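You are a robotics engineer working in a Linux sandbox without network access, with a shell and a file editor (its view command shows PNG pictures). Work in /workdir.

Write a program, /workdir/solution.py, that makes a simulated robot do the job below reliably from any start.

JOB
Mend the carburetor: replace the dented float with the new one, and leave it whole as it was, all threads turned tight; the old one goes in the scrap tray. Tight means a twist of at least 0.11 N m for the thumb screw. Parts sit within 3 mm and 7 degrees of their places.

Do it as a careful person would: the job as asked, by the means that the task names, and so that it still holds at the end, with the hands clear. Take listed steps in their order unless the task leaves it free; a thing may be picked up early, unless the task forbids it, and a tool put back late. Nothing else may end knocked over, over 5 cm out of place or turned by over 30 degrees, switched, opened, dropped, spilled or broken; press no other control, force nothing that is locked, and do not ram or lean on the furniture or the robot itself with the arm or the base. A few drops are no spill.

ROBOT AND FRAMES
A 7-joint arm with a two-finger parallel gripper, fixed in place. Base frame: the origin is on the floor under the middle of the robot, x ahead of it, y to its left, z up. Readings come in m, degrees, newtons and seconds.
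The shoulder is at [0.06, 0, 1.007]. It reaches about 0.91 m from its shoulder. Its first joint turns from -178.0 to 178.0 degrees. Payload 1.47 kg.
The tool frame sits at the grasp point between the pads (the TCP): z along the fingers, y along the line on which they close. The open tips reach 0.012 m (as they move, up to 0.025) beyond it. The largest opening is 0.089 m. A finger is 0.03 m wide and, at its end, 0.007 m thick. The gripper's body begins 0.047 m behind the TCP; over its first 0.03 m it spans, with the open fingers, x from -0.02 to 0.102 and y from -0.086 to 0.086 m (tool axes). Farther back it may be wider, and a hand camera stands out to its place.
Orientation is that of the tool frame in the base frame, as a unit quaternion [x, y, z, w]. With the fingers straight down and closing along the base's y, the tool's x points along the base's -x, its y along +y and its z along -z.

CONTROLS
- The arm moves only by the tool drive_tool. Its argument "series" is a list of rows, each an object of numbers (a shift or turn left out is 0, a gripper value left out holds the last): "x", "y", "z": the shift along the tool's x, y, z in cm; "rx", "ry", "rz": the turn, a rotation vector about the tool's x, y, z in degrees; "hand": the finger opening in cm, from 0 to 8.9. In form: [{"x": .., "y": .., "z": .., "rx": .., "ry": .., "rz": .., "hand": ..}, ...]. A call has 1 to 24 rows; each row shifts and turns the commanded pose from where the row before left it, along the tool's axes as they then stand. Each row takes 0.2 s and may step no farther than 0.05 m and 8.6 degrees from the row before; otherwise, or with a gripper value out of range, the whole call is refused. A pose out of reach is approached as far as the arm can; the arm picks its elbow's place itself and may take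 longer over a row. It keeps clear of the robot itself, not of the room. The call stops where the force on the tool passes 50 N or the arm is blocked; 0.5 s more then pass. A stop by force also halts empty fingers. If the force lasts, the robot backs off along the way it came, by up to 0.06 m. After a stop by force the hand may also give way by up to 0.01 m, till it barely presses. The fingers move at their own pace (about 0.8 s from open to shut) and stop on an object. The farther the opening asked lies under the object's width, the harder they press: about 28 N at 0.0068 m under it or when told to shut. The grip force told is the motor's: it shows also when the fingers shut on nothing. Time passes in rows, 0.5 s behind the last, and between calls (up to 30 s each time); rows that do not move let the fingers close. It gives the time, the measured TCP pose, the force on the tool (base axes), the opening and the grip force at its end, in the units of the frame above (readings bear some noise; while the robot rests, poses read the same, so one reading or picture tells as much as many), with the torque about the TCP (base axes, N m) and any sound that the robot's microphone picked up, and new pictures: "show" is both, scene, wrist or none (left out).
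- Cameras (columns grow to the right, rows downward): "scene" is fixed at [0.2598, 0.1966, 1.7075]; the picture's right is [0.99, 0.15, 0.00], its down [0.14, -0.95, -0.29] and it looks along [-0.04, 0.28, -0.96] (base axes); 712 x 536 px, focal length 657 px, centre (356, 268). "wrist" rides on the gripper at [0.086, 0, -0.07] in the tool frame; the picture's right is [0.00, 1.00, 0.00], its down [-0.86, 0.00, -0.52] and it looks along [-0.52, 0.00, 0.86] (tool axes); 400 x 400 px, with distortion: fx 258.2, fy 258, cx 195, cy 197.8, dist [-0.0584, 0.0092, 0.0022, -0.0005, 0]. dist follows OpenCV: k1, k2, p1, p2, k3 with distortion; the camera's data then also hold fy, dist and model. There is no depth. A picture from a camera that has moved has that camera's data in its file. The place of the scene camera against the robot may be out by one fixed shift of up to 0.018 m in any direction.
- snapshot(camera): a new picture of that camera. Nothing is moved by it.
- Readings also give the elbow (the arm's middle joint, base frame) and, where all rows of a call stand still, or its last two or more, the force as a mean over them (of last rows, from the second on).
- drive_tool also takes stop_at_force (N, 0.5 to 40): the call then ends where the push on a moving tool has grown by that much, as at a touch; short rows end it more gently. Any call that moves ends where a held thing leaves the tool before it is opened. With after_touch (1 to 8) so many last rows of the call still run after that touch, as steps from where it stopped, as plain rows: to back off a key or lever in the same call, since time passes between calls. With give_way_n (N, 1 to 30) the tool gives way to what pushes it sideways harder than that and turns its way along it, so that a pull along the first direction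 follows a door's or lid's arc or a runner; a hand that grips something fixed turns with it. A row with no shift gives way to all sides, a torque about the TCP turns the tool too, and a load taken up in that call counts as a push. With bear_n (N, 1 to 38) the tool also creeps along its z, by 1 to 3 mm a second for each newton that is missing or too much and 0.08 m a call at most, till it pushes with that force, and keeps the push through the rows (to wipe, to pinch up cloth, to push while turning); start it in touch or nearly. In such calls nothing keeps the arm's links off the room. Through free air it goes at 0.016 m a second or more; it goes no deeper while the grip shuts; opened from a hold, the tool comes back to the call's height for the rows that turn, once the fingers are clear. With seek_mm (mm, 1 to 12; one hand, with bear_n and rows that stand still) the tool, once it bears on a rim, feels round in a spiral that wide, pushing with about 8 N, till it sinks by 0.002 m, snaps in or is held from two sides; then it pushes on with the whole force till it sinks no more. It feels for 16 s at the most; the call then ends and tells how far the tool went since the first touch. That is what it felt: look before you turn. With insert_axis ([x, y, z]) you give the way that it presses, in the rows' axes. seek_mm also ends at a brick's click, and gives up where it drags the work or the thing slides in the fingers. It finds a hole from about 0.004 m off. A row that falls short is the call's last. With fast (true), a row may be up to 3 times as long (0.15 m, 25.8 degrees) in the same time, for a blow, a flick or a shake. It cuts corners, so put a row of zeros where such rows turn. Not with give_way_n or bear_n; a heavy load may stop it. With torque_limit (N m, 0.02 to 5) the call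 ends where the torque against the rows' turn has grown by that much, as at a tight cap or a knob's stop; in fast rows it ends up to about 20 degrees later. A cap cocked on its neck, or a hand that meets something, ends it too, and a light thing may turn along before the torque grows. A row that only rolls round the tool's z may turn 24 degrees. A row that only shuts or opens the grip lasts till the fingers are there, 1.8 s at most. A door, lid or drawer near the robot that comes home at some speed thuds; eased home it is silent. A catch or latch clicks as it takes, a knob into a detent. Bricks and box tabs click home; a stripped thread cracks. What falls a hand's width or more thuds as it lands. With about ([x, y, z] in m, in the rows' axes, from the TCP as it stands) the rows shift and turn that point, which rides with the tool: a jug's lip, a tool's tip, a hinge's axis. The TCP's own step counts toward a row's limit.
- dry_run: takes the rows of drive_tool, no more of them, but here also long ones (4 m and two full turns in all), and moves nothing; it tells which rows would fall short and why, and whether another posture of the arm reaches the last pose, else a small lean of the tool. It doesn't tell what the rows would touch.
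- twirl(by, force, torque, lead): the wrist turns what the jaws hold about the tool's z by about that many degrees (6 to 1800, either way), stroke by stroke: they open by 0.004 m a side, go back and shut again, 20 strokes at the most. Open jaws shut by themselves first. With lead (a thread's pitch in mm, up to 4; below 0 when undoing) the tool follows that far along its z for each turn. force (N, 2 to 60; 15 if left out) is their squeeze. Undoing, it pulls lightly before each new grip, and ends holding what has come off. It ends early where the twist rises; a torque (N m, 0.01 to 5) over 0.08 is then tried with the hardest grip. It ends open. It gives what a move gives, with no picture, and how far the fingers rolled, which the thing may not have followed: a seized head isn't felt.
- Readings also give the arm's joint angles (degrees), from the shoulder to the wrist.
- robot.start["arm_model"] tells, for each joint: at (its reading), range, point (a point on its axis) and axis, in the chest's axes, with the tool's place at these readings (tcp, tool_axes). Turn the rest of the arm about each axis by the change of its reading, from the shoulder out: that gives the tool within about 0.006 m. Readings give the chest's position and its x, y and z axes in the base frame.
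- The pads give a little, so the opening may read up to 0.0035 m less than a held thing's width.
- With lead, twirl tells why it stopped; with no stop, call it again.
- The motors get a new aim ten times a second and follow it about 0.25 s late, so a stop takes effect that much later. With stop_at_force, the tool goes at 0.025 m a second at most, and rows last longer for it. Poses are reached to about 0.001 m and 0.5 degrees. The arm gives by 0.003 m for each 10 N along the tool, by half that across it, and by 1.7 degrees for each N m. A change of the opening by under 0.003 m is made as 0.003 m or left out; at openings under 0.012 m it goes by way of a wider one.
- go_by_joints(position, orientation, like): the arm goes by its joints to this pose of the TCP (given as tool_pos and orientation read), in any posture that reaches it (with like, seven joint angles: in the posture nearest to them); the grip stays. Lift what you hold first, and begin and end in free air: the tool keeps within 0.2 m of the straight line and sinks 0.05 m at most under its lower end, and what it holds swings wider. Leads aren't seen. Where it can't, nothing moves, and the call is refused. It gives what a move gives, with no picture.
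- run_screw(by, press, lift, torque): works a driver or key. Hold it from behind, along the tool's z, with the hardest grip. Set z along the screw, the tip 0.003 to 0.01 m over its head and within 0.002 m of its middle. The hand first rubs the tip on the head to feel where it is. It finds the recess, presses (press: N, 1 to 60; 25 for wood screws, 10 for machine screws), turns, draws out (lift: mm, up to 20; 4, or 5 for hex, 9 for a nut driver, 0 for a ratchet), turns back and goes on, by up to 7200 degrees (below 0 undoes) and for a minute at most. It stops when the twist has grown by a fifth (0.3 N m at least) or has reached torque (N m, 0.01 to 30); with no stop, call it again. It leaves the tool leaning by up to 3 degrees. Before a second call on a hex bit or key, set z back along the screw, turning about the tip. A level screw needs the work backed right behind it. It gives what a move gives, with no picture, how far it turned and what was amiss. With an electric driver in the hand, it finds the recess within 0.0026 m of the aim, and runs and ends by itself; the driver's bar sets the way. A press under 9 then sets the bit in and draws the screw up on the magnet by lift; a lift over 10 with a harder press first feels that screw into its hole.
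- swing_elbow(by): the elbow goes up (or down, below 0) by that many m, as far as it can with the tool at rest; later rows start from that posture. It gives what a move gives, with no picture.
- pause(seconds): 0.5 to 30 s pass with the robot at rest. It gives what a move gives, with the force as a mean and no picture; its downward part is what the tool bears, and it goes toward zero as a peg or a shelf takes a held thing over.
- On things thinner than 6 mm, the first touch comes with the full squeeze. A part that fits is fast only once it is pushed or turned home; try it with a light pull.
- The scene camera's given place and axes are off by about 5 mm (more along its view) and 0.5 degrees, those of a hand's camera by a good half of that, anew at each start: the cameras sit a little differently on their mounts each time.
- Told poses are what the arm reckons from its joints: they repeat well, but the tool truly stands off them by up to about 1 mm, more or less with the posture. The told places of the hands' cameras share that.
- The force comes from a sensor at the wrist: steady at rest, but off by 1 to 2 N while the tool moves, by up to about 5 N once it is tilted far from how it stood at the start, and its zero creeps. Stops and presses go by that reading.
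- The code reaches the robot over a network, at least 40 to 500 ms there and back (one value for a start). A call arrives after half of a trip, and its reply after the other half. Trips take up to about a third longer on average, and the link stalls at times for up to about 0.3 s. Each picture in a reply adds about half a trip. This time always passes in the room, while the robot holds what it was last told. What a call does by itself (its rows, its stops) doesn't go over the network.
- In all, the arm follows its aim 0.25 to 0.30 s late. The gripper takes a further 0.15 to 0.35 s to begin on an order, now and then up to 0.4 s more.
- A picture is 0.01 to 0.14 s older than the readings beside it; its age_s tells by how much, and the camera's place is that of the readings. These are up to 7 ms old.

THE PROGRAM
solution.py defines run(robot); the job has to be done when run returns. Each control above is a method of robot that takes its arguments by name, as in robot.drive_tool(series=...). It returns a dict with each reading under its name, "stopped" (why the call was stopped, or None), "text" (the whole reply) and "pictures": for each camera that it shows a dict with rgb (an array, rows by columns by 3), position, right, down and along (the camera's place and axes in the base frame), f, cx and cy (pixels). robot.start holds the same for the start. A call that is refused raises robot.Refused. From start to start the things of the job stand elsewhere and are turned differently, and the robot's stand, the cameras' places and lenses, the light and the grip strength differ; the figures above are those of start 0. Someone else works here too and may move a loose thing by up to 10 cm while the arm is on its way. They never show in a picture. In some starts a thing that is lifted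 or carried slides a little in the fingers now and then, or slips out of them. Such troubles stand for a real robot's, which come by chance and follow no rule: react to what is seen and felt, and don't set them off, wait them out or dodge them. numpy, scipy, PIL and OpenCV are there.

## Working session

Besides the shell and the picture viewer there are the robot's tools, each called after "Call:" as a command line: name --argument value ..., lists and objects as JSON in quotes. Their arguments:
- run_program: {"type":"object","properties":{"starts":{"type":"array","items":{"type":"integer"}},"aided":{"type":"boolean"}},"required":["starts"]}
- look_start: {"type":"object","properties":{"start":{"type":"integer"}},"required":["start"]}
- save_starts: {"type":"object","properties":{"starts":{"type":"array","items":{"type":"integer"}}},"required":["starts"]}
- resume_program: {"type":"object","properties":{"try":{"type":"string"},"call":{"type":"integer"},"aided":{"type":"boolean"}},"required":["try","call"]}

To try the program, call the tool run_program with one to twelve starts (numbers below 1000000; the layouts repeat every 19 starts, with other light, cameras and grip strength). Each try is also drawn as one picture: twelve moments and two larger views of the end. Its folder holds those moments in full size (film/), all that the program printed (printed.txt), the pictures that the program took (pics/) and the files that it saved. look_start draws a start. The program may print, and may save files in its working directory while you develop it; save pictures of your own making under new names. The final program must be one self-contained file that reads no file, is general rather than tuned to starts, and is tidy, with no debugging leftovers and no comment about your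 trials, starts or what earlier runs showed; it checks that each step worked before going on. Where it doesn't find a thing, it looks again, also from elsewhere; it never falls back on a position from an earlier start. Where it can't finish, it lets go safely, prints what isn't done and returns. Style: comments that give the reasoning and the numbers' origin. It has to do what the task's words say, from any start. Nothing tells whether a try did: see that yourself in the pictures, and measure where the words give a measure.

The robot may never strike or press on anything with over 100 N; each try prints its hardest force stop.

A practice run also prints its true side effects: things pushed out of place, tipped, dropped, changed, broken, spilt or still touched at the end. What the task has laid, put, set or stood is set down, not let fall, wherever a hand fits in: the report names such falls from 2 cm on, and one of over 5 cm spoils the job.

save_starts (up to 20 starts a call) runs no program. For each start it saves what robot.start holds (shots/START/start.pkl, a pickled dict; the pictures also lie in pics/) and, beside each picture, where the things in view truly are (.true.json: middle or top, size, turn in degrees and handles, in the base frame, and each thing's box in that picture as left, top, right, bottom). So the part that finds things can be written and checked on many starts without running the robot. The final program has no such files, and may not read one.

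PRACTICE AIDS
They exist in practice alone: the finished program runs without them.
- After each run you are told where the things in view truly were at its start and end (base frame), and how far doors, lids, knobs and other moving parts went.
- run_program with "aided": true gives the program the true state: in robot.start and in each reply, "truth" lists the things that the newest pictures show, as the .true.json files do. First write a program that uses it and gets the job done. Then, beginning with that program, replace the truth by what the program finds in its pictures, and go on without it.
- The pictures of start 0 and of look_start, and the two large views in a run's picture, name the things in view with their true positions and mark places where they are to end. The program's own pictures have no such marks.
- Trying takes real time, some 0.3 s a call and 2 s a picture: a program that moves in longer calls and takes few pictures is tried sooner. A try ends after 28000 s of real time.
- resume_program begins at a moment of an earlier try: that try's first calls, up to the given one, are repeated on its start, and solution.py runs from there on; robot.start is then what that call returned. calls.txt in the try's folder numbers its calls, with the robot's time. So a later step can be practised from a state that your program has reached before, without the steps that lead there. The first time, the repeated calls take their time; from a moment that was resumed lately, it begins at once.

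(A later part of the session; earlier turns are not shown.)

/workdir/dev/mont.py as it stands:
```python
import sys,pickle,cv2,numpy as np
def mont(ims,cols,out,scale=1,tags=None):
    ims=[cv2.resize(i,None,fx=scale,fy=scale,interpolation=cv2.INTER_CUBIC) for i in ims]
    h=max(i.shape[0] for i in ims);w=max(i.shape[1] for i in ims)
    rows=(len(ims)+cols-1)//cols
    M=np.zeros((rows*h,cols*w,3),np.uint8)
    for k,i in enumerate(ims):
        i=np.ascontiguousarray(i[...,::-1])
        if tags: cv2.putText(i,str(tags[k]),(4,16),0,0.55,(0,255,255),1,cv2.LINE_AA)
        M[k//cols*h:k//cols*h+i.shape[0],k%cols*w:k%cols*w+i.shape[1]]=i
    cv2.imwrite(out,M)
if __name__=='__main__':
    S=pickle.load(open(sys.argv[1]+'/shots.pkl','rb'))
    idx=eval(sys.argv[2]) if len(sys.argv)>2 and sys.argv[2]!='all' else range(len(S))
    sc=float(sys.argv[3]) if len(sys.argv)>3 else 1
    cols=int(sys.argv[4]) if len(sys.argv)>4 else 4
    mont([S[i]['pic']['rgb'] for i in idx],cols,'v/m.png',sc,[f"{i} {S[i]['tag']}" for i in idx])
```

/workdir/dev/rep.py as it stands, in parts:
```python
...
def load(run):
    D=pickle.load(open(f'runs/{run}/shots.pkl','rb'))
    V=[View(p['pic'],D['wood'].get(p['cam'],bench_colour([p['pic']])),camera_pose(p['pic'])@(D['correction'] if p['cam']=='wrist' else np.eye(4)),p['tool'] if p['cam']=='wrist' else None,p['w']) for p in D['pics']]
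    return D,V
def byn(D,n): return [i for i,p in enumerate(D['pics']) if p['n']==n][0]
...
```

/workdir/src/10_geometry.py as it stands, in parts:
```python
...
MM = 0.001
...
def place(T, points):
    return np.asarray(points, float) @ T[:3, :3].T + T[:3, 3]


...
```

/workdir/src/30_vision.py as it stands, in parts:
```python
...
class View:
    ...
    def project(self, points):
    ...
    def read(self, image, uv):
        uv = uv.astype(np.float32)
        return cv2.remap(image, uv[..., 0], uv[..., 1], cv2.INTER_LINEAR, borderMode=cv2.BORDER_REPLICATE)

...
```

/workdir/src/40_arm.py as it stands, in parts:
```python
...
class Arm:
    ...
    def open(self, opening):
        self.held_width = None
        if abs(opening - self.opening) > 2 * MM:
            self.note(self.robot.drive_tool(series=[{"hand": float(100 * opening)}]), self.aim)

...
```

```bash
cd /workdir; cat src/70_handling.py src/80_job.py
```

```text
# --------------------------------------------------------------------------
# Places where parts go
# --------------------------------------------------------------------------

class Seat:
    """A fitted place in a holder. `entry` is how far above it the part begins to engage."""

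    def __init__(self, holder, offset, entry, threaded=False):
        self.holder, self.offset, self.entry, self.threaded = holder, offset, entry, threaded
        self.play = 2 * MM

    def targets(self, work, thing):
        return thing.shape.alike(self.holder.pose @ self.offset)

    def holds(self, work, thing):
        # Tighter than the job's 3 mm and 7 degrees, to leave room for the error of measuring.
        gaps = [apart(thing.pose, T) for T in self.targets(work, thing)]
        return any(length < 2.2 * MM and angle < (5 if thing.shape is not SCREW else 15) for length, angle in gaps)


class Bin:
    """The middle of the tray's floor, any way round and any way up."""

    entry, threaded, play = 0.0, False, 8 * MM

    def __init__(self, tray):
        self.holder = tray

    def targets(self, work, thing):
        rest = frame(thing.shape.settled(work.pose_of(thing))[1][:3, :3], np.zeros(3))
        return [thing.shape.stood(self.holder.pose @ pose(yaw=yaw) @ rest, work.bench.z + TRAY_FLOOR)
                for yaw in range(0, 360, 30)]

    def holds(self, work, thing):
        points = place(inverse(self.holder.pose) @ thing.pose, thing.shape.points)
        return (np.abs(points[:, :2]) < (64 * MM, 49 * MM)).all() and points[:, 2].min() < 12 * MM


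class Parking:
    """Any bare place on the bench, upright and square to the carburetor."""

    holder, entry, threaded, play = None, 0.0, False, 8 * MM

    def targets(self, work, thing):
        half_size = np.abs(thing.shape.points[:, :2]).max()
        return [thing.shape.stood(frame(work.bench.frame[:3, :3], spot), work.bench.z)
                for spot in work.bench.free_spots(half_size)]

    def holds(self, work, thing):
        return abs(thing.shape.bottom(thing.pose) - work.bench.z) < 3 * MM


class Layover(Parking):
    """One pose on the bench, from which a part is taken up again in another grip."""

    def __init__(self, T):
        self.pose = T

    def targets(self, work, thing):
        return [self.pose]


# --------------------------------------------------------------------------
# Picking up and putting down
# --------------------------------------------------------------------------

# A hand's pose at a part: what it costs, the part's pose, and how far the fingers can open there.
Hold = namedtuple("Hold", "cost pose opening")


class Handler(Workplace):
    """Moves things from where they are to where they should be."""

    def pose_of(self, thing):
        return self.arm.tool @ self.in_hand if thing is self.held else thing.pose

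    def awkwardness(self, tool):
        """Upright hands with the camera away from the robot are best; steep tilts bring the wrist to the bench."""
        tilt, twist = 180 - lean(tool), abs(self.arm.twist(tool))
        if tilt > 63 or abs(tool[2, 1]) > 0.65 or twist > MAX_TWIST:
            return np.inf
        return tilt + 0.05 * twist + 0.3 * max(twist - 110, 0)

    def best_hold(self, poses, tool_on_part, width):
        """The cheapest of a part's poses at which the hand has room, or None."""
        best = None
        for cost, k in sorted((self.awkwardness(T @ tool_on_part) + 0.01 * k, k) for k, T in enumerate(poses)):
            if cost >= (best.cost if best else np.inf):
                break
            # The fingers open by 6 mm a side where they can; the bowl leaves them only 2.5 mm.
            for gap, extra in ((12, 0), (8, 4), (5, 8)):
                opening = int(round(width / MM)) + gap
                if self.bench.clearance(place(poses[k] @ tool_on_part, hand_points(opening))) > 1.5 * MM:
                    if best is None or cost + extra < best.cost:
                        best = Hold(cost + extra, poses[k], opening * MM)
                    break
        return best

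    def direct(self, shape, T, targets, threaded):
        """The best grip that takes a shape from the pose T to one of the targets, with its hold at T; or None."""
        best, best_cost = None, np.inf
        starts = shape.alike(T)
        for bound, k in sorted((g.cost + min(180 - lean(S @ g.tool) for S in starts)
                                + min(180 - lean(S @ g.tool) for S in targets), k) for k, g in enumerate(grips(shape))):
            grip = grips(shape)[k]
            if bound >= min(best_cost, 170):
                break
            # A screw is turned about the tool's axis, so it must be on it.
            if threaded and (lean(grip.tool) < 179 or np.hypot(*grip.tool[:2, 3]) > 0.1 * MM):
                continue
            there = self.best_hold(starts, grip.tool, grip.width)
            after = there and self.best_hold(targets, grip.tool, grip.width)
            if after and grip.cost + there.cost + after.cost < best_cost:
                best, best_cost = (grip, there), grip.cost + there.cost + after.cost
        return best

    def detour(self, thing, targets):
        """A grip, its hold and a layover on the bench from which the targets are nearer at hand; or None."""
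        shape, options = thing.shape, []
        way_up, _, tip = shape.settled(thing.pose)
        way_up = way_up if tip < 20 else len(shape.ups)
        spots = self.bench.free_spots(np.abs(shape.points).max() + 0.01, 3)
        picks = {}
        for grip in sorted(grips(shape), key=lambda g: g.cost):
            key = grip.tool[:3, :3].round(2).tobytes()
            if not picks.get(key, (None, None))[1]:
                picks[key] = grip, self.best_hold(shape.alike(thing.pose), grip.tool, grip.width)
        for grip, hold in picks.values():
            for tilt, roll in [(t, 0) for t in range(-15, 61, 15)] + [(0, 40), (0, -40)] if hold else []:
                T = hand_down(np.zeros(3), 0, tilt) @ pose(roll=roll) @ frame(grip.tool[:3, :3].T, np.zeros(3))
                k, rest, tip = shape.settled(T)
                # Let go within 16 degrees of a face, it tips onto that face by itself.
                if tip > 16:
                    continue
                for (rank, spot), twist in itertools.product(enumerate(spots), (0, 45, -45, 90, -90, 135, -135)):
                    there = pose(*spot, yaw=self.arm.azimuth(spot) + twist)
                    cost = 500 * k + grip.cost + hold.cost + tip + 5 * rank + self.awkwardness(there @ T @ grip.tool)
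                    options.append((cost, k, grip, hold, shape.stood(there @ T, self.bench.z),
                                    shape.stood(there @ rest, self.bench.z)))
        hopeless = set()
        for _, k, grip, hold, T, rest in sorted(options, key=lambda option: option[0]):
            key = rest.round(2).tobytes()
            if key in hopeless or not self.best_hold([T], grip.tool, grip.width):
                continue
            if 0 < k < way_up or (k == 0 and self.direct(shape, rest, targets, False)):
                return grip, hold, Layover(T)
            hopeless.add(key)
        return None

    def plan(self, thing, goal):
        """The grip and hold in which to take a thing, and where to put it: the goal, or a place on the way."""
        self.bench.furnish(self.others(thing))
        # A screw that cannot be taken from straight above is first stood in the block.
        for place_to in [goal] + ([self.free_hole(thing)] if goal.threaded else []):
            targets = place_to.targets(self, thing)
            way = targets and self.direct(thing.shape, thing.pose, targets, thing.threaded or place_to.threaded)
            if way:
                return (*way, place_to)
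        way = targets and not thing.threaded and self.detour(thing, targets)
        if not way:
            raise Trouble(f"there is no room to take the {thing.shape.name}")
        return way

    def free_hole(self, screw):
        """The hole in the block that is farther from the other screw."""
        other = self.screws[screw is self.screws[0]]
        seats = [Seat(self.block, pose(*np.array(hole) * MM, SCREW_PARKED_Z), 14 * MM) for hole in BLOCK_HOLES]
        return max(seats, key=lambda seat: apart(self.block.pose @ seat.offset, other.pose)[0])

    def pick(self, thing, grip, hold):
        arm = self.arm
        thing.pose = hold.pose

        def aim_anew():
            """The hand's goal from a fresh look at the thing, which somebody may have moved meanwhile."""
            before = thing.pose
            if not self.refit(thing, [arm.look()]):
                raise Trouble(f"the {thing.shape.name} is not where it was")
            if thing.shape is SCREW and lean(before) < 20:
                thing.pose = frame(before[:3, :3], thing.pose[:3, 3])
            if apart(before, thing.pose)[0] > 6 * MM or apart(before, thing.pose)[1] > 10:
                raise Trouble(f"the {thing.shape.name} has moved")
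            return thing.pose @ grip.tool

        goal = thing.pose @ grip.tool
        self.travel(self.above(shifted(goal, 0.05 * UP)))
        arm.open(hold.opening)
        goal = aim_anew()
        self.travel(self.above(goal, 0.012), 0.01)
        if arm.feel(goal, force=5):
            thing.known = False
            raise Trouble(f"the hand met something beside the {thing.shape.name}")
        for _ in range(3):
            goal = aim_anew()
            off = (inverse(arm.tool) @ goal)[:3, 3]
            if np.hypot(*off[:2]) < (0.7 if thing.shape is SCREW else 1.2) * MM:
                break
            arm.feel(goal, force=5)

        arm.shut()
        if not grip.width - 4 * MM < arm.opening < grip.width + 2.5 * MM:
            thing.known = False
            arm.open(hold.opening)
            raise Trouble(f"the fingers did not close on the {thing.shape.name}")
        if thing.threaded:
            self.unscrew(thing, grip)
        # The pads square the part up and centre it between them; its place along them stays as it was seen.
        self.held, arm.held_width = thing, grip.width
        self.in_hand = inverse(grip.tool)
        self.in_hand[[0, 2], 3] = (inverse(arm.tool) @ thing.pose)[[0, 2], 3]
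        self.as_taken = self.in_hand
        # A part that catches on something pulls; the air horn alone weighs 4.4 N.
        if arm.feel(self.above(arm.aim, 0.008), force=14):
            raise Trouble(f"the {thing.shape.name} is caught")

    def regard(self, view):
        """Measures how the held thing sits in the fingers now."""
        thing, tool = self.held, self.arm.tool
        freedom = PINCHED + np.array([0.005 * abs(tool[2, 0]), 0, 0, 0, 0, 0])
        fits = [fit(thing.shape, shifted(tool @ self.as_taken, -slid * UP), [view], freedom, tool[:3, :3])
                for slid in (0, 5 * MM, 10 * MM)]
        found = max(fits, key=lambda f: f.support)
        if found.support > 0.4:
            self.in_hand = inverse(tool) @ found.pose

    def put(self, goal):
        """Sets the held thing down at the goal and lets go. Raises Trouble, still holding it, if that fails."""
        arm, thing = self.arm, self.held

        def choose():
            self.bench.furnish(self.others())
            hold = self.best_hold(goal.targets(self, thing), inverse(self.in_hand), arm.held_width)
            if hold is None:
                raise Cramped(f"there is no room to put the {thing.shape.name} down")
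            return hold

        hold = choose()
        self.travel(self.above(shifted(hold.pose @ inverse(self.in_hand), (goal.entry + 0.04) * UP)))
        for stage in ("high", "low"):
            view = arm.look()
            self.regard(view)
            if goal.holder in (self.block, self.tray):
                before = goal.holder.pose
                if not self.refit(goal.holder, [view]) and stage == "high":
                    raise Trouble(f"the {goal.holder.shape.name} is not where it was")
                goal.holder.known = True
                hold = hold._replace(pose=goal.holder.pose @ inverse(before) @ hold.pose)
            tool = hold.pose @ inverse(self.in_hand)
            if stage == "high":
                self.travel(self.above(tool, 0.012), 0.01)
                if arm.feel(shifted(tool, (goal.entry + 6 * MM) * UP), force=5):
                    raise Trouble(f"the {thing.shape.name} met something on its way down")

        def gap():
            return (arm.tool @ self.in_hand)[2, 3] - hold.pose[2, 3]

        # If it lands on a rim, it is lifted and tried a little to each side.
        for aside in [(0, 0), (0, 0), (1, 0), (-1, 0), (0, 1), (0, -1), (1.4, 1.4), (-1.4, -1.4), (1.4, -1.4), (-1.4, 1.4)]:
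            tool = shifted(hold.pose @ inverse(self.in_hand), self.bench.frame[:3, :2] @ aside * MM)
            arm.feel(at_height(tool, max(arm.aim[2, 3], tool[2, 3] + goal.entry + 3 * MM)), force=8)
            touched = arm.feel(shifted(tool, -4 * MM * UP), force=3, creep=0.03)
            if touched and gap() > goal.play:
                self.regard(arm.look())
            if gap() < goal.play:
                break
            arm.feel(shifted(arm.aim, 3 * MM * UP), force=12)
            if not isinstance(goal, Seat):
                raise Trouble(f"something lies where the {thing.shape.name} should go")
        else:
            raise Trouble(f"the {thing.shape.name} does not go in")

        thing.pose = arm.tool @ self.in_hand
        if goal.threaded:
            self.held = arm.held_width = None
            self.screw_in(thing, goal)
        else:
            thing.pose = hold.pose
        self.let_go(hold.opening)

    def let_go(self, opening):
        self.held = None
        self.arm.open(opening)
        self.back_off()

    def back_off(self):
        """Rises straight up until the hand is clear of everything."""
        self.arm.feel(self.above(self.arm.aim, 0.008), force=14)

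    def check(self, thing, goal):
        """Looks at a thing from two sides; returns whether it is at the goal."""
        point = thing.middle()
        distance = 0.16 + np.ptp(thing.shape.points, axis=0).max() / 2
        first = 65 * np.sign(self.arm.twist(self.arm.aim))
        views = [self.look_at(point, twist, 12, distance) for twist in (first, -first)]
        if goal.holder in (self.block, self.tray):
            self.refit(goal.holder, views)
        if not self.refit(thing, views, LOOSE if isinstance(goal, Seat) and thing.shape is not SCREW else LEVEL):
            return False
        if not goal.holds(self, thing):
            return False
        # Its height and lean are known better from what it rests on than from the pictures.
        if isinstance(goal, Seat):
            thing.pose = min(goal.targets(self, thing), key=lambda T: apart(T, thing.pose)[1])
        elif isinstance(goal, Parking):
            thing.pose = thing.shape.stood(thing.pose, self.bench.z)
        return True

    def bring(self, thing, goal):
        """Gets a thing to a goal and sees it there, starting over from wherever it is after any mishap."""
        trouble = None
        for _ in range(12):
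            try:
                if goal.holder in (self.block, self.tray) and not goal.holder.known:
                    self.locate(goal.holder)
                if self.held is None:
                    if not thing.known:
                        self.locate(thing)
                        if goal.holds(self, thing) and not goal.threaded:
                            return
                    grip, hold, place_to = self.plan(thing, goal)
                    self.pick(thing, grip, hold)
                self.put(place_to)
                if place_to is not goal:
                    thing.known = False
                elif goal.threaded or self.check(thing, goal):
                    return
            except Lost:
                raise
            except Trouble as error:
                trouble = error
                self.recover(thing, error)
        raise Trouble(f"{trouble or 'it did not stay in place'}")

    def recover(self, thing, error):
        if isinstance(error, Dropped):
            thing.pose = thing.shape.stood(self.pose_of(thing), self.bench.z)
            thing.known, self.held = False, None
        self.back_off()

    def unscrew(self, screw, grip):
        """Turns the gripped screw out; it comes free after 6.5 turns, and a call manages two or three."""
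        for _ in range(8):
            self.arm.note(self.arm.robot.twirl(by=-1800, force=30, lead=-SCREW_PITCH / MM))
            if "come off" in (self.arm.reply["stopped"] or ""):
                screw.threaded = False
                screw.pose = at_height(frame((self.arm.tool @ inverse(grip.tool))[:3, :3], screw.pose[:3, 3]),
                                       (self.arm.tool @ inverse(grip.tool))[2, 3])
                return
        screw.known = False
        raise Trouble("the thumb screw does not come out")

    def screw_in(self, screw, goal):
        for _ in range(6):
            self.arm.note(self.arm.robot.twirl(by=1800, force=30, lead=SCREW_PITCH / MM, torque=TIGHT))
            if self.arm.reply["stopped"]:
                break
        screw.pose = self.body.pose @ pose(*goal.offset[:2, 3], SCREW_TIGHT_Z)
        screw.threaded = True
# --------------------------------------------------------------------------
# The job
# --------------------------------------------------------------------------

class Repair(Handler):
    def steps(self):
        """The order of the leaflet, each step with the words that tell that it is still to do."""
        horn_seat = Seat(self.body, np.eye(4), 7 * MM)
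        baffle_seat = Seat(self.body, BAFFLE_HOME, 6 * MM)
        float_seat = Seat(self.body, FLOAT_HOME, 9 * MM)
        threads = [Seat(self.body, pose(*np.array(hole) * MM, SCREW_START_Z), 8 * MM, threaded=True)
                   for hole in SCREW_HOLES]
        return [("find the carburetor", self.survey),
                ("take out the first screw", lambda: self.park_screw(self.screws[0])),
                ("take out the second screw", lambda: self.park_screw(self.screws[1])),
                ("lift off the air horn", lambda: self.bring(self.horn, Parking())),
                ("lift out the baffle", lambda: self.take_out(self.baffle, baffle_seat, Parking())),
                ("put the dented float in the tray", lambda: self.take_out(self.old_float, float_seat, Bin(self.tray))),
                ("fit the new float", lambda: self.bring(self.new_float, float_seat)),
                ("put the baffle back", lambda: self.bring(self.baffle, baffle_seat)),
                ("put the air horn back", lambda: self.bring(self.horn, horn_seat)),
                ("tighten the first screw", lambda: self.bring(self.screws[0], threads[0])),
                ("tighten the second screw", lambda: self.bring(self.screws[1], threads[1]))]

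    def park_screw(self, screw):
        if not self.block.known:
            self.locate(self.block)
        self.bring(screw, self.free_hole(screw))

    def take_out(self, thing, seat, goal):
        """Moves a part that has just been laid bare; the open body is measured in the same views."""
        views = [self.look_at(self.body.pose[:3, 3], twist, 15, 0.2) for twist in (-70, 0, 70)]
        self.refit(self.body, views, LEVEL)
        thing.pose = self.body.pose @ seat.offset
        self.refit(thing, views)
        self.bring(thing, goal)


def run(robot):
    repair = Repair(Arm(robot))
    steps = repair.steps()
    try:
        while steps:
            steps[0][1]()
            steps.pop(0)
    except (Trouble, robot.Refused) as trouble:
        print(f"Stopped: {trouble}. Not done: {'; '.join(name for name, _ in steps)}.")
    repair.travel(repair.above(repair.arm.aim, 0.12))
```

```bash
cd /workdir; cat dev/build.sh dev/debug.py dev/lg.sh dev/rep.py; ls dev runs
```

```text
#!/bin/bash
# usage: build.sh [final] | build.sh [python lines appended]
cd /workdir
python3 - "$@" <<'P'
import sys,glob
s='\n\n'.join(open(f).read().strip('\n')+'\n' for f in sorted(glob.glob('src/[0-9]*.py')))
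s=s.replace('"""\n\n\nimport','"""\n\nimport')
if sys.argv[1:]!=['final']: s+=open('dev/debug.py').read()+'\n'.join(sys.argv[1:])+'\n'
open('solution.py','w').write(s); compile(s,'solution.py','exec'); print(len(s.split('\n')),'lines')
P


# ======== development logging (not in the final build) ========
import pickle as _pk, time as _tm, traceback as _tb, os as _os
_LOG=open('log.txt','w'); _S={'n':0,'clock':0,'pics':[],'truth':{},'work':None,'depth':0}
np.set_printoptions(precision=1,suppress=True,linewidth=220)
def _log(*a): print(f"{_S['n']:4d} {_S['clock']:6.1f}"+'  '*_S['depth'],*a,file=_LOG,flush=True)
def _d(T,ref=None):
    if T is None: return 'None'
    w=_S['work']
    if ref is None: ref=w.bench.frame if w and w.bench else np.eye(4)
    T=inverse(ref)@T; return '[%.1f %.1f %.1f | %.1f %.1f %.1f]'%(*(T[:3,3]*1000),*Rotation.from_matrix(T[:3,:3]).as_euler('ZYX',degrees=True))
class _Proxy:
    def __init__(s,r): s.r=r; s.start=r.start; s.Refused=r.Refused
    def __getattr__(s,name):
        def call(**kw):
            o=getattr(s.r,name)(**kw); _S['n']+=1; _S['clock']=o.get('clock',_S['clock'])
            if name=='snapshot':
                a=_S['work'].arm; p=o['pictures'][kw['camera']]
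                _S['pics'].append(dict(pic=p,tool=a.tool,w=a.opening,cam=kw['camera'],truth=o.get('truth'),n=_S['n'],tag=_S.get('step',''),fits=[]))
                t=o.get('truth'); t=t['things'] if isinstance(t,dict) else t
                _S['truth']=t or []
                _log('PIC',len(_S['pics'])-1)
            elif name=='dry_run': _log('dry',o['text'][:300])
            else:
                T=frame(Rotation.from_quat(o['orientation']).as_matrix(),o['tool_pos'])
                _log(name[:5],len(kw.get('series',[])),{k:v for k,v in kw.items() if k not in('series','position','orientation','like')} or '',_d(T),'F',o['contact_force'],'w',o['grip_width'],'J7',o['joint angles'][6],(o['stopped'] or '')[:90],
                     {k:v for k,v in o.items() if k not in('clock','tool_pos','orientation','contact_force','grip_width','joint angles','stopped','text','pictures','truth','elbow','chest position','chest axes','mean force',"joints allow a turn about the tool's z of")+(('ft_torque','grip_force') if name!='twirl' else ())} or '')
            return o
        return call
def _truth(thing):
    w=_S['work']; nm={'baffle':'bowl baffle'}.get(thing.shape.name,thing.shape.name)
    c=[x for x in _S['truth'] if x['name']==nm and 'centre' in x]
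    if not c or not w.bench or thing.pose is None: return ''
    x=min(c,key=lambda x:np.linalg.norm(np.array(x['centre'])-thing.pose[:3,3]))
    T=w.pose_of(thing); m=place(T,(thing.shape.points.min(0)+thing.shape.points.max(0))/2)
    return 'TRUTH-est %s yaw %.0f tilt %s'%((np.array(x['centre'])-m)@w.bench.frame[:3,:3]*1000,wrap(x['yaw']-bearing(w.bench.frame[:3,0])),x.get('tilt'))
def _wrap(cls,name,after=None):
    f=getattr(cls,name)
    def g(self,*a,**k):
        lab=name+' '+' '.join(x.shape.name if isinstance(x,Thing) else type(x).__name__ for x in a if isinstance(x,(Thing,Seat,Bin,Parking)))
        if after is None: _log('>',lab); _S['step']=lab
        _S['depth']+=1; t=_tm.process_time()
        try: r=f(self,*a,**k)
        except Exception as e:
            _S['depth']-=1
            if not hasattr(e,'told'): _log('!!',lab,type(e).__name__,e); e.told=1
            raise
        _S['depth']-=1
        if after: _log('=',lab,after(self,r,*a),'cpu %.1f'%(_tm.process_time()-t) if _tm.process_time()-t>.5 else '')
        return r
    setattr(cls,name,g)
_fit0=fit
def fit(shape,T,views,*a,**k):
    f=_fit0(shape,T,views,*a,**k); _S['last']=f; return f
def _mark(views,thing,T):
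    for p in _S['pics'][-len(views):]: p['fits'].append((thing.shape.name,T))
def _f(f): return 'sup %.2f seen %.2f'%(f.support,f.seen)
for _n in ('bring','pick','put','check','locate','recover','survey','unscrew','screw_in'): _wrap(Repair,_n)
_wrap(Repair,'refit',lambda s,r,t,v,*a:(_mark(v,t,_S['last'].pose),f"{r} {_d(_S['last'].pose)} {_f(_S['last'])} {_truth(t)}")[1])
_wrap(Repair,'regard',lambda s,r,v:(_mark([v],s.held,s.arm.tool@s.in_hand),f"{_d(s.in_hand,np.eye(4))} taken {_d(s.as_taken,np.eye(4))} {_f(_S['last'])} {_truth(s.held)}")[1])
_wrap(Repair,'search',lambda s,r,t,*a:' '.join(_d(f.pose)+'%.2f'%merit(f) for f in r[:2]))
_wrap(Repair,'recognise',lambda s,r,t,p,v:(r is not None and _mark(v,t,r),f"{_d(r)} {_f(_S['last'])}")[1])
_wrap(Repair,'plan',lambda s,r,t,g:f"grip {_d(r[0].tool,np.eye(4))} cost {r[0].cost}+{r[1].cost:.0f} tool {_d(r[1].pose@r[0].tool)} open {r[1].opening} -> {type(r[2]).__name__}")
_run0=run
def _save():
    w=_S['work']; _pk.dump(dict(pics=_S['pics'],correction=w.arm.correction,wood=w.arm.wood,C=w.bench.frame if w.bench else None),open('shots.pkl','wb'))
_steps0=Repair.steps
RESUME=None
def _steps(self):
    _S['work']=self; out=[]; L=_steps0(self); first=0
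    if RESUME:
        st=_pk.load(open(RESUME,'rb')); first=st['k']; _S['n']=st['n']
        self.arm.correction,self.arm.wood=st['correction'],st['wood']
        b=self.bench=Bench.__new__(Bench); b.__dict__.update(st['bench']); b.bulk=[Solid(place(b.frame,c)) for c in b.BULK]; b.fixed=b.heights=b.fixed.astype(np.float32)
        for t,x in zip(self.things+[self.body],st['things']): t.__dict__.update(x)
    for k,(name,f) in enumerate(L):
        def g(f=f,k=k,name=name):
            if k:
                _pk.dump(dict(k=k,n=_S['n'],correction=self.arm.correction,wood=self.arm.wood,bench={a:v for a,v in self.bench.__dict__.items() if a not in('bulk','heights')},things=[{a:v for a,v in t.__dict__.items() if a!='shape'} for t in self.things+[self.body]]),open(f'state{k}.pkl','wb'))
            _log('#### STEP',k,name); f()
            if k==0: _log('cal',_d(self.arm.correction,np.eye(4)),'C',_d(self.body.pose,np.eye(4)),[(t.shape.name,_d(t.pose)) for t in (self.tray,self.block,self.new_float)])
        out.append((name,g))
    return out[first:LAST]
LAST=None
Repair.steps=_steps
def run(robot):
    try: _run0(_Proxy(robot))
    except Exception: _log(_tb.format_exc()); print(_tb.format_exc()[-600:])
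    finally: _save()
#!/bin/bash
# short log: lg.sh run [from-pattern]; drops plain drives and pictures
grep -v "PIC\| drive [0-9]*  \[.*J7 [-0-9.]*  *$\| drive [0-9]* {[^}]*} \[.*J7 [-0-9.]*  *$\|joints allow" /workdir/runs/$1/log.txt | sed 's/stopped in row [0-9]*: the force on the tool changed.*/TOUCH/; s/thumb screw/screw/g; s/TRUTH-est/T/; s/\.0\b//g; s/  */ /g' | cut -c1-${W:-190}
exec(open('dev/off.py').read())
SH={s.name:s for s in (BODY,HORN,SCREW,BAFFLE,NEW_FLOAT,OLD_FLOAT,BLOCK,TRAY)}
def load(run):
    D=pickle.load(open(f'runs/{run}/shots.pkl','rb'))
    V=[View(p['pic'],D['wood'].get(p['cam'],bench_colour([p['pic']])),camera_pose(p['pic'])@(D['correction'] if p['cam']=='wrist' else np.eye(4)),p['tool'] if p['cam']=='wrist' else None,p['w']) for p in D['pics']]
    return D,V
def byn(D,n): return [i for i,p in enumerate(D['pics']) if p['n']==n][0]
def show(run,ns,whole=False,cols=4,size=400):
    D,V=load(run); idx=[byn(D,n) for n in ns]
    mont([draw(V[i],[(SH[a],T) for a,T in D['pics'][i]['fits']],whole=whole,size=size) for i in idx],cols,'v/m.png',1,[f"{n} {D['pics'][i]['tag']}" for n,i in zip(ns,idx)])
def state(run,k,opening=.05):
    st=pickle.load(open(f'runs/{run}/state{k}.pkl','rb')); a=Arm.__new__(Arm); a.shoulder=np.array([.06,0,1.007]); a.opening=opening; a.held_width=None
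    w=Repair(a); b=w.bench=Bench.__new__(Bench); b.__dict__.update(st['bench']); b.bulk=[Solid(place(b.frame,c)) for c in b.BULK]; b.heights=b.fixed
    for t,x in zip(w.things+[w.body],st['things']): t.__dict__.update(x)
    return w
if __name__=='__main__' and len(sys.argv)>2:
    show(sys.argv[1],eval(sys.argv[2]),len(sys.argv)>3 and sys.argv[3]=='w',size=int(sys.argv[4]) if len(sys.argv)>4 else 400)
dev:
ba.py
base.py
build.sh
c1.npy
c19.npy
c20.npy
c22.npy
c23.npy
c24.npy
c25.npy
c26.npy
c29.npy
c32.npy
c33.npy
c34.npy
c35.npy
caltest.py
col.py
d1.py
d2.py
d3.py
debug.py
dims.py
geo.py
lg.sh
mont.py
off.py
rep.py
t1.py
t2.py
t3.py
t4.py
t5.py
t6.py
t7.py
t8.py
t9.py

runs:
002_start1
003_start1
004_start1
005_start1
006_start1
007_start1
008_start1
009_start19
009_start20
009_start22
009_start23
009_start24
009_start25
009_start26
009_start29
009_start32
009_start33
009_start34
009_start35
010_start1
```

```bash
cd /workdir; W=220 dev/lg.sh 010_start1 | sed -n '/STEP 5/,$p' | head -30
```

```text
 138 540.4 #### STEP 5 put the dented float in the tray
 144 550.8 = refit carburetor body True [-0.1 0.1 -0 | -0 0 0] sup 0.91 seen 0.83 
 144 550.8 = refit dented float True [-0.6 -34.2 -19.2 | -0.3 0 0] sup 0.52 seen 0.94 T [-0.6 0.8 0.9] yaw -0 tilt 0 
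 144 550.8 > bring dented float Bin
 144 550.8 > locate scrap tray
 146 554.3 = search scrap tray [-191.4 99.4 -111 | -179.5 0 0]0.83 [31.6 20 -111 | -166.4 -0 0]0.07 cpu 0.7
 151 565.2 = search scrap tray [-191.4 99.4 -111 | -179.5 0 0]0.83 [31.6 20 -111 | -166.4 -0 0]0.07 cpu 0.7
 151 565.2 = recognise scrap tray [-192.6 100.1 -115 | -179.7 -0 0] sup 0.74 seen 0.85 cpu 0.9
 151 565.2 = plan dented float Bin grip [0 3 15.9 | 90 0 180] cost 0+5 tool [-0.6 -31.2 -3.3 | 89.7 -0 -180] open 0.05 -> Bin cpu 0.8
 151 565.2 > pick dented float
 154 570.7 = refit dented float False [-0.3 -33.8 -19.2 | -0.1 0 0] sup 0.21 seen 0.78 T [-0.6 0.8 0.9] yaw -0 tilt 0 
 154 570.7 !! pick dented float Trouble the dented float is not where it was
 154 570.7 > recover dented float
 154 570.7 > locate dented float
 156 572.6 = search dented float [148.5 -38.8 -15.4 | -120.5 -0 90]0.41 [150.8 -38.9 -15.4 | -82.6 -0 90]0.41 cpu 2.1
 160 582.2 = search dented float [-0.9 -33.6 -8.9 | 1.2 -0 -0]0.52 [-0.2 -32.7 -8.9 | -179.9 0 0]0.35 cpu 0.9
 160 582.2 = search dented float [148.5 -38.8 -15.4 | -120.5 -0 90]0.41 [150.8 -38.9 -15.4 | -82.6 -0 90]0.41 cpu 1.4
 160 582.2 = search dented float [145.6 -39.3 -8.9 | 125.4 0 -180]0.42 [145.5 -40.2 -8.9 | -1.7 -0 180]0.35 cpu 0.8
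 160 582.2 = search dented float [21.6 29.7 -8.9 | 92.8 -90 -150.5]0.48 [23.8 33.6 -8.9 | 92.8 -90 -19.5]0.42 cpu 1.7
 160 582.2 = search dented float [21.7 29.9 -8.9 | -87.2 90 -30]0.48 [20.7 30 -8.9 | -87.2 90 143.7]0.44 cpu 1.7
 160 582.2 = recognise dented float None sup 0.44 seen 0.85 cpu 7.6
 162 593.9 = search dented float [203 -57.3 -101.2 | 87.5 0 90]0.65 [202.8 -57.7 -101.2 | 90.2 0 90]0.65 cpu 2.2
 162 593.9 = search dented float [-1.3 -34 0.3 | 0.7 -0 -0]0.48 [14.4 26.9 0.3 | -179.8 0 0]0.43 cpu 3
 164 601.4 = search dented float [358.7 -93.5 -94.3 | -72.1 -0 -0]0.25 [358.7 -93.8 -94.3 | 107.3 0 0]0.22 cpu 2.4
 166 606 = search dented float [24.2 26.8 0.6 | -179.7 0 0]0.37 [-1.3 -34.8 0.6 | 5.2 0 -0]0.31 cpu 2.3
 170 616.2 = search dented float [24.2 26.8 0.6 | -179.7 0 0]0.37 [-1.3 -34.8 0.6 | 5.2 0 -0]0.31 cpu 1
 170 616.2 = search dented float [20.9 34.1 -6 | -116.7 -0 90]0.20 [90 64.8 -6 | 15.9 0 90]0.17 cpu 1.4
 170 616.2 = search dented float [21.6 24.7 0.6 | -94.2 -0 -180]0.34 [24.3 29.1 0.6 | -33.5 -0 180]0.33 cpu 0.9
 170 616.2 = search dented float [22.6 -185.9 0.6 | 92.9 -90 -61.3]0.25 [136.5 59.5 0.6 | 92.9 -90 -162.6]0.14 cpu 1.6
 170 616.2 = search dented float [27.5 -185.6 0.6 | -87.2 90 -145.5]0.20 [136.5 59.5 0.6 | -87.1 90 -17.4]0.15 cpu 1.6
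```

View /workdir/start0/pics/000_scene.png

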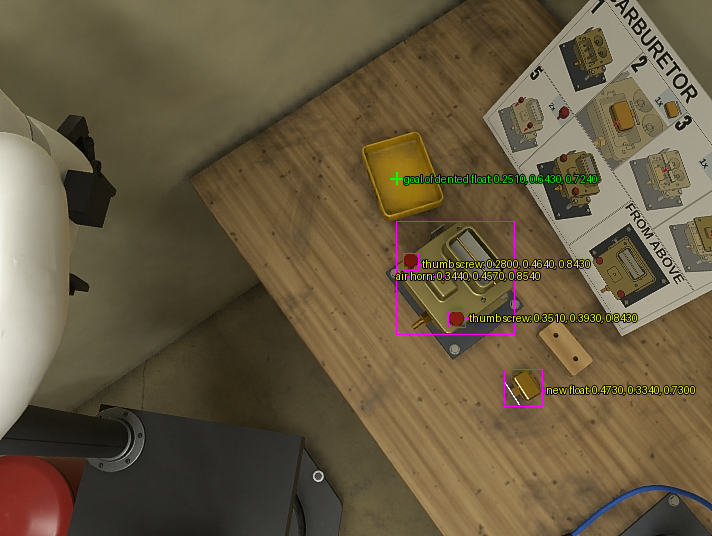

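```bash
cd /workdir; cat dev/off.py; grep -n "PIC" runs/010_start1/log.txt | awk '$2>138 && $2<175' | cut -c1-40 | tr '\n' ' '; python3 dev/rep.py 010_start1 "[140,142,144,154,156,158]" n 400
```

```text
import sys,glob,pickle; sys.path.insert(0,'dev')
exec(''.join(open(f).read() for f in sorted(glob.glob('src/[0-8]*.py'))))
from mont import mont
np.set_printoptions(precision=2,suppress=True,linewidth=200)
def shots(run): return pickle.load(open(f'runs/{run}/shots.pkl','rb'))
def views(S,c,wood=None):
    fix=frame(turn_matrix(c[3:6]),c[:3]); wood=bench_colour([s['pic'] for s in S]) if wood is None else wood
    mount=np.mean([inverse(frame(s['R'],s['p']))@camera_pose(s['pic']) for s in S],0); u,_,vt=np.linalg.svd(mount[:3,:3]); mount[:3,:3]=u@vt
    return [View(s['pic'],wood,camera_pose(s['pic'])@fix,camera_pose(s['pic'])@inverse(mount),s['w']) for s in S]
def desc(T,C=np.eye(4)):
    T=inverse(C)@T; return np.r_[T[:3,3]*1000,Rotation.from_matrix(T[:3,:3]).as_euler('ZYX',degrees=True)]
def draw(v,items,size=480,margin=12,whole=False):
    E=[e for sh,T in items for e in visible_edges(sh,T,v,())[0]]
    uv=np.vstack([v.project(e[0]) for e in E]) if E and not whole else np.array([[12,12],[388,388.]])
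    c=(uv.min(0)+uv.max(0))/2; h=max((uv.max(0)-uv.min(0)).max()/2+margin,20); k=size/(2*h)
    M=np.array([[k,0,size/2-k*c[0]],[0,k,size/2-k*c[1]]])
    im=cv2.warpAffine(v.rgb,M,(size,size),flags=cv2.INTER_CUBIC); im=(255*(im/255.)**.7).astype(np.uint8)
    for P,n,cue in E:
        px=v.project(P); off,good=find_edges(v,cue,px,n,2.5)
        for p,o,g in zip(px,off,good):
            q=M@[*p,1]; cv2.circle(im,(int(q[0]*4),int(q[1]*4)),5,(0,255,255) if g and abs(o)<1.2 else (255,0,255),-1,cv2.LINE_AA,2)
    return im
205: 140  545.5 PIC 40 207: 142  548.2 PIC 41 209: 144  550.8 PIC 42 215: 146  554.3     PIC 43 218: 148  558.3     PIC 44 221: 151  565.2     PIC 45 228: 154  570.7     PIC 46 234: 156  572.6     PIC 47 237: 158  577.5     PIC 48 239: 160  582.2     PIC 49 247: 162  593.9     PIC 50 251: 164  601.4     PIC 51 254: 166  606.0     PIC 52 257: 168  611.6     PIC 53 259: 170  616.2     PIC 54 267: 172  626.8     PIC 55 271: 174  635.4     PIC 56 
```

View /workdir/v/m.png

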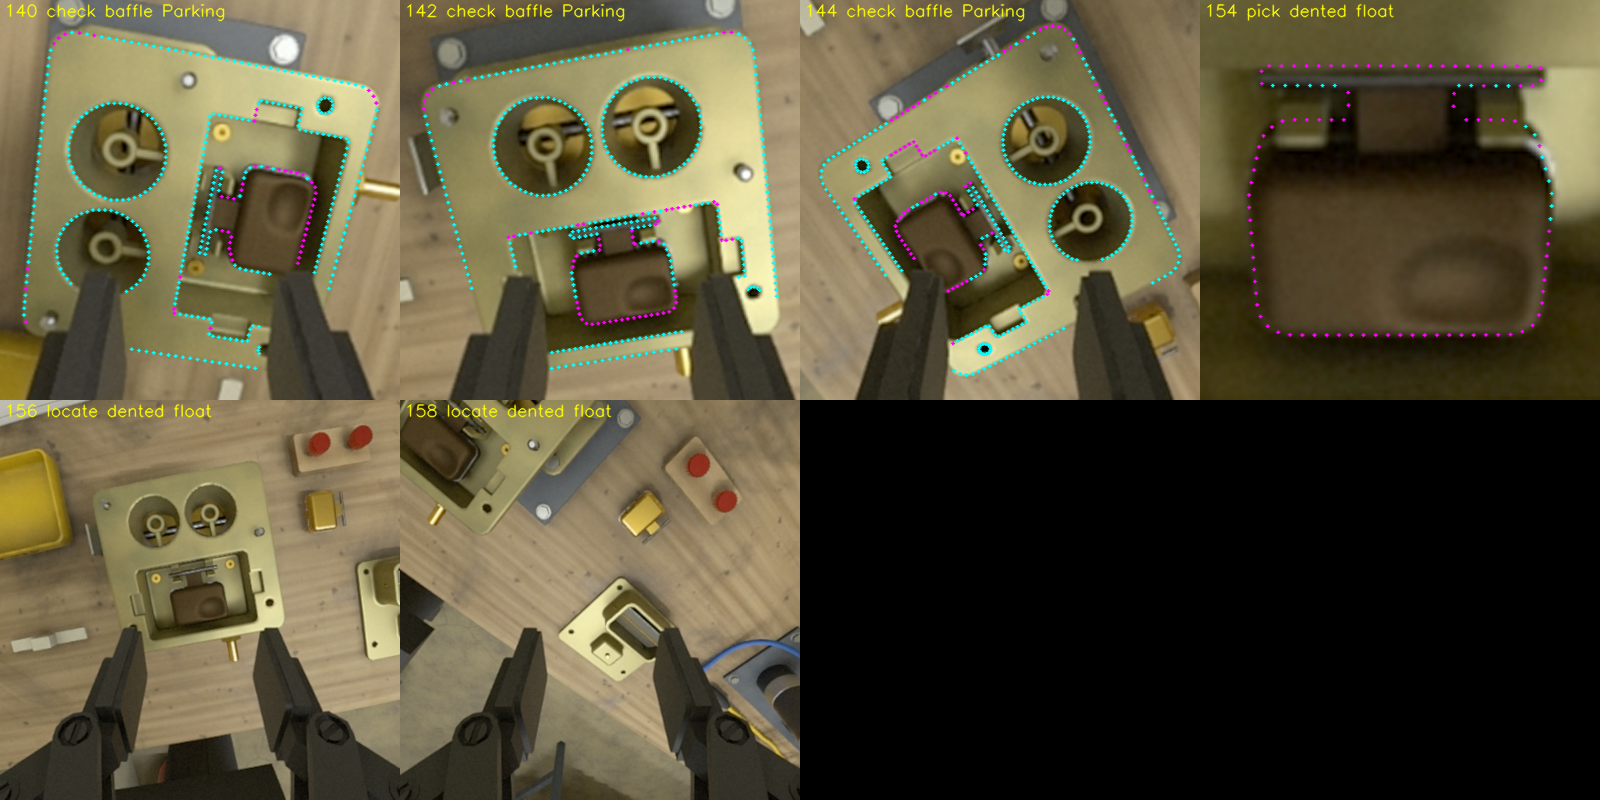

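```bash
cd /workdir; cat > dev/t10.py <<'E'
exec(open('dev/rep.py').read().split("if __name__")[0])
D,V=load('010_start1')
C=D['C']
def s(v,p):
    uv=v.project(place(C,np.array(p)*MM)[None]); return v.read(cv2.blur(v.channels,(3,3)),uv[None])[0,0]
for n in (140,142,144,154,156):
    v=V[byn(D,n)]; print(n,v.wood)
    for nm,p in dict(top=(-8,-34,-9),top2=(0,-28,-9),dent=(9,-39,-10),tab=(0,-15,-16),floorL=(-30,-25,-30),floorS=(0,-50,-28),floorR=(28,-45,-30),face=(0,5,0)).items():
        r,g,b=s(v,p); print('   %-7s %.2f %.2f %.2f  rg %.2f gb %.2f'%(nm,r,g,b,np.log((r+.03)/(g+.03)),np.log((g+.03)/(b+.03))))
ims=[]
def brown(r,g,b):
    warm=np.log((r+0.03)/(g+0.03))
    return np.clip(1.6*(1-g),-0.2,1)*np.clip(0.5+6*warm,0,1)
for n in (140,142,154,156,158,162):
    v=V[byn(D,n)]; r,g,b=cv2.split(v.channels)
    ims+= [v.rgb, np.dstack([np.clip(128+600*np.log((r+.03)/(g+.03)),0,255).astype(np.uint8)]*3), np.dstack([np.clip(255*brown(r,g,b),0,255).astype(np.uint8)]*3)]
mont(ims,6,'v/m.png',0.7)
E
python3 dev/t10.py
```

```text
140 [122. 101.  67.]
   top     0.47 0.43 0.31  rg 0.10 gb 0.28
   top2    0.49 0.45 0.35  rg 0.07 gb 0.25
   dent    0.44 0.40 0.30  rg 0.08 gb 0.25
   tab     0.41 0.37 0.28  rg 0.08 gb 0.25
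   floorL  0.85 0.93 0.77  rg -0.10 gb 0.19
   floorS  0.40 0.35 0.26  rg 0.12 gb 0.26
   floorR  0.63 0.70 0.57  rg -0.10 gb 0.19
   face    1.08 1.20 1.04  rg -0.11 gb 0.14
142 [122. 101.  67.]
   top     0.49 0.44 0.33  rg 0.10 gb 0.26
   top2    0.50 0.46 0.36  rg 0.07 gb 0.25
   dent    0.43 0.39 0.30  rg 0.09 gb 0.25
   tab     0.42 0.39 0.31  rg 0.07 gb 0.21
   floorL  0.86 0.95 0.77  rg -0.09 gb 0.20
   floorS  0.42 0.38 0.26  rg 0.10 gb 0.34
   floorR  0.34 0.36 0.18  rg -0.03 gb 0.63
   face    1.26 1.43 1.29  rg -0.12 gb 0.11
144 [122. 101.  67.]
   top     0.43 0.38 0.29  rg 0.11 gb 0.27
   top2    0.44 0.40 0.30  rg 0.08 gb 0.26
   dent    0.38 0.35 0.26  rg 0.08 gb 0.27
   tab     0.35 0.31 0.23  rg 0.09 gb 0.27
   floorL  0.82 0.91 0.78  rg -0.10 gb 0.15
   floorS  0.42 0.38 0.28  rg 0.10 gb 0.27
   floorR  0.27 0.26 0.12  rg 0.04 gb 0.69
   face    1.14 1.29 1.15  rg -0.12 gb 0.11
154 [122. 101.  67.]
   top     0.42 0.38 0.28  rg 0.11 gb 0.27
   top2    0.41 0.37 0.28  rg 0.08 gb 0.25
   dent    0.43 0.39 0.31  rg 0.09 gb 0.20
   tab     0.26 0.24 0.15  rg 0.10 gb 0.39
   floorL  0.76 0.84 0.66  rg -0.09 gb 0.23
   floorS  0.40 0.36 0.29  rg 0.08 gb 0.21
   floorR  0.24 0.23 0.07  rg 0.03 gb 0.97
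   face    0.50 0.54 0.37  rg -0.06 gb 0.36
156 [122. 101.  67.]
   top     0.39 0.34 0.23  rg 0.12 gb 0.36
   top2    0.39 0.35 0.24  rg 0.09 gb 0.34
   dent    0.39 0.36 0.26  rg 0.08 gb 0.29
   tab     0.33 0.29 0.21  rg 0.11 gb 0.30
   floorL  0.76 0.84 0.70  rg -0.09 gb 0.18
   floorS  0.20 0.17 0.10  rg 0.14 gb 0.44
   floorR  0.52 0.56 0.44  rg -0.08 gb 0.24
   face    1.07 1.19 1.04  rg -0.11 gb 0.13
```

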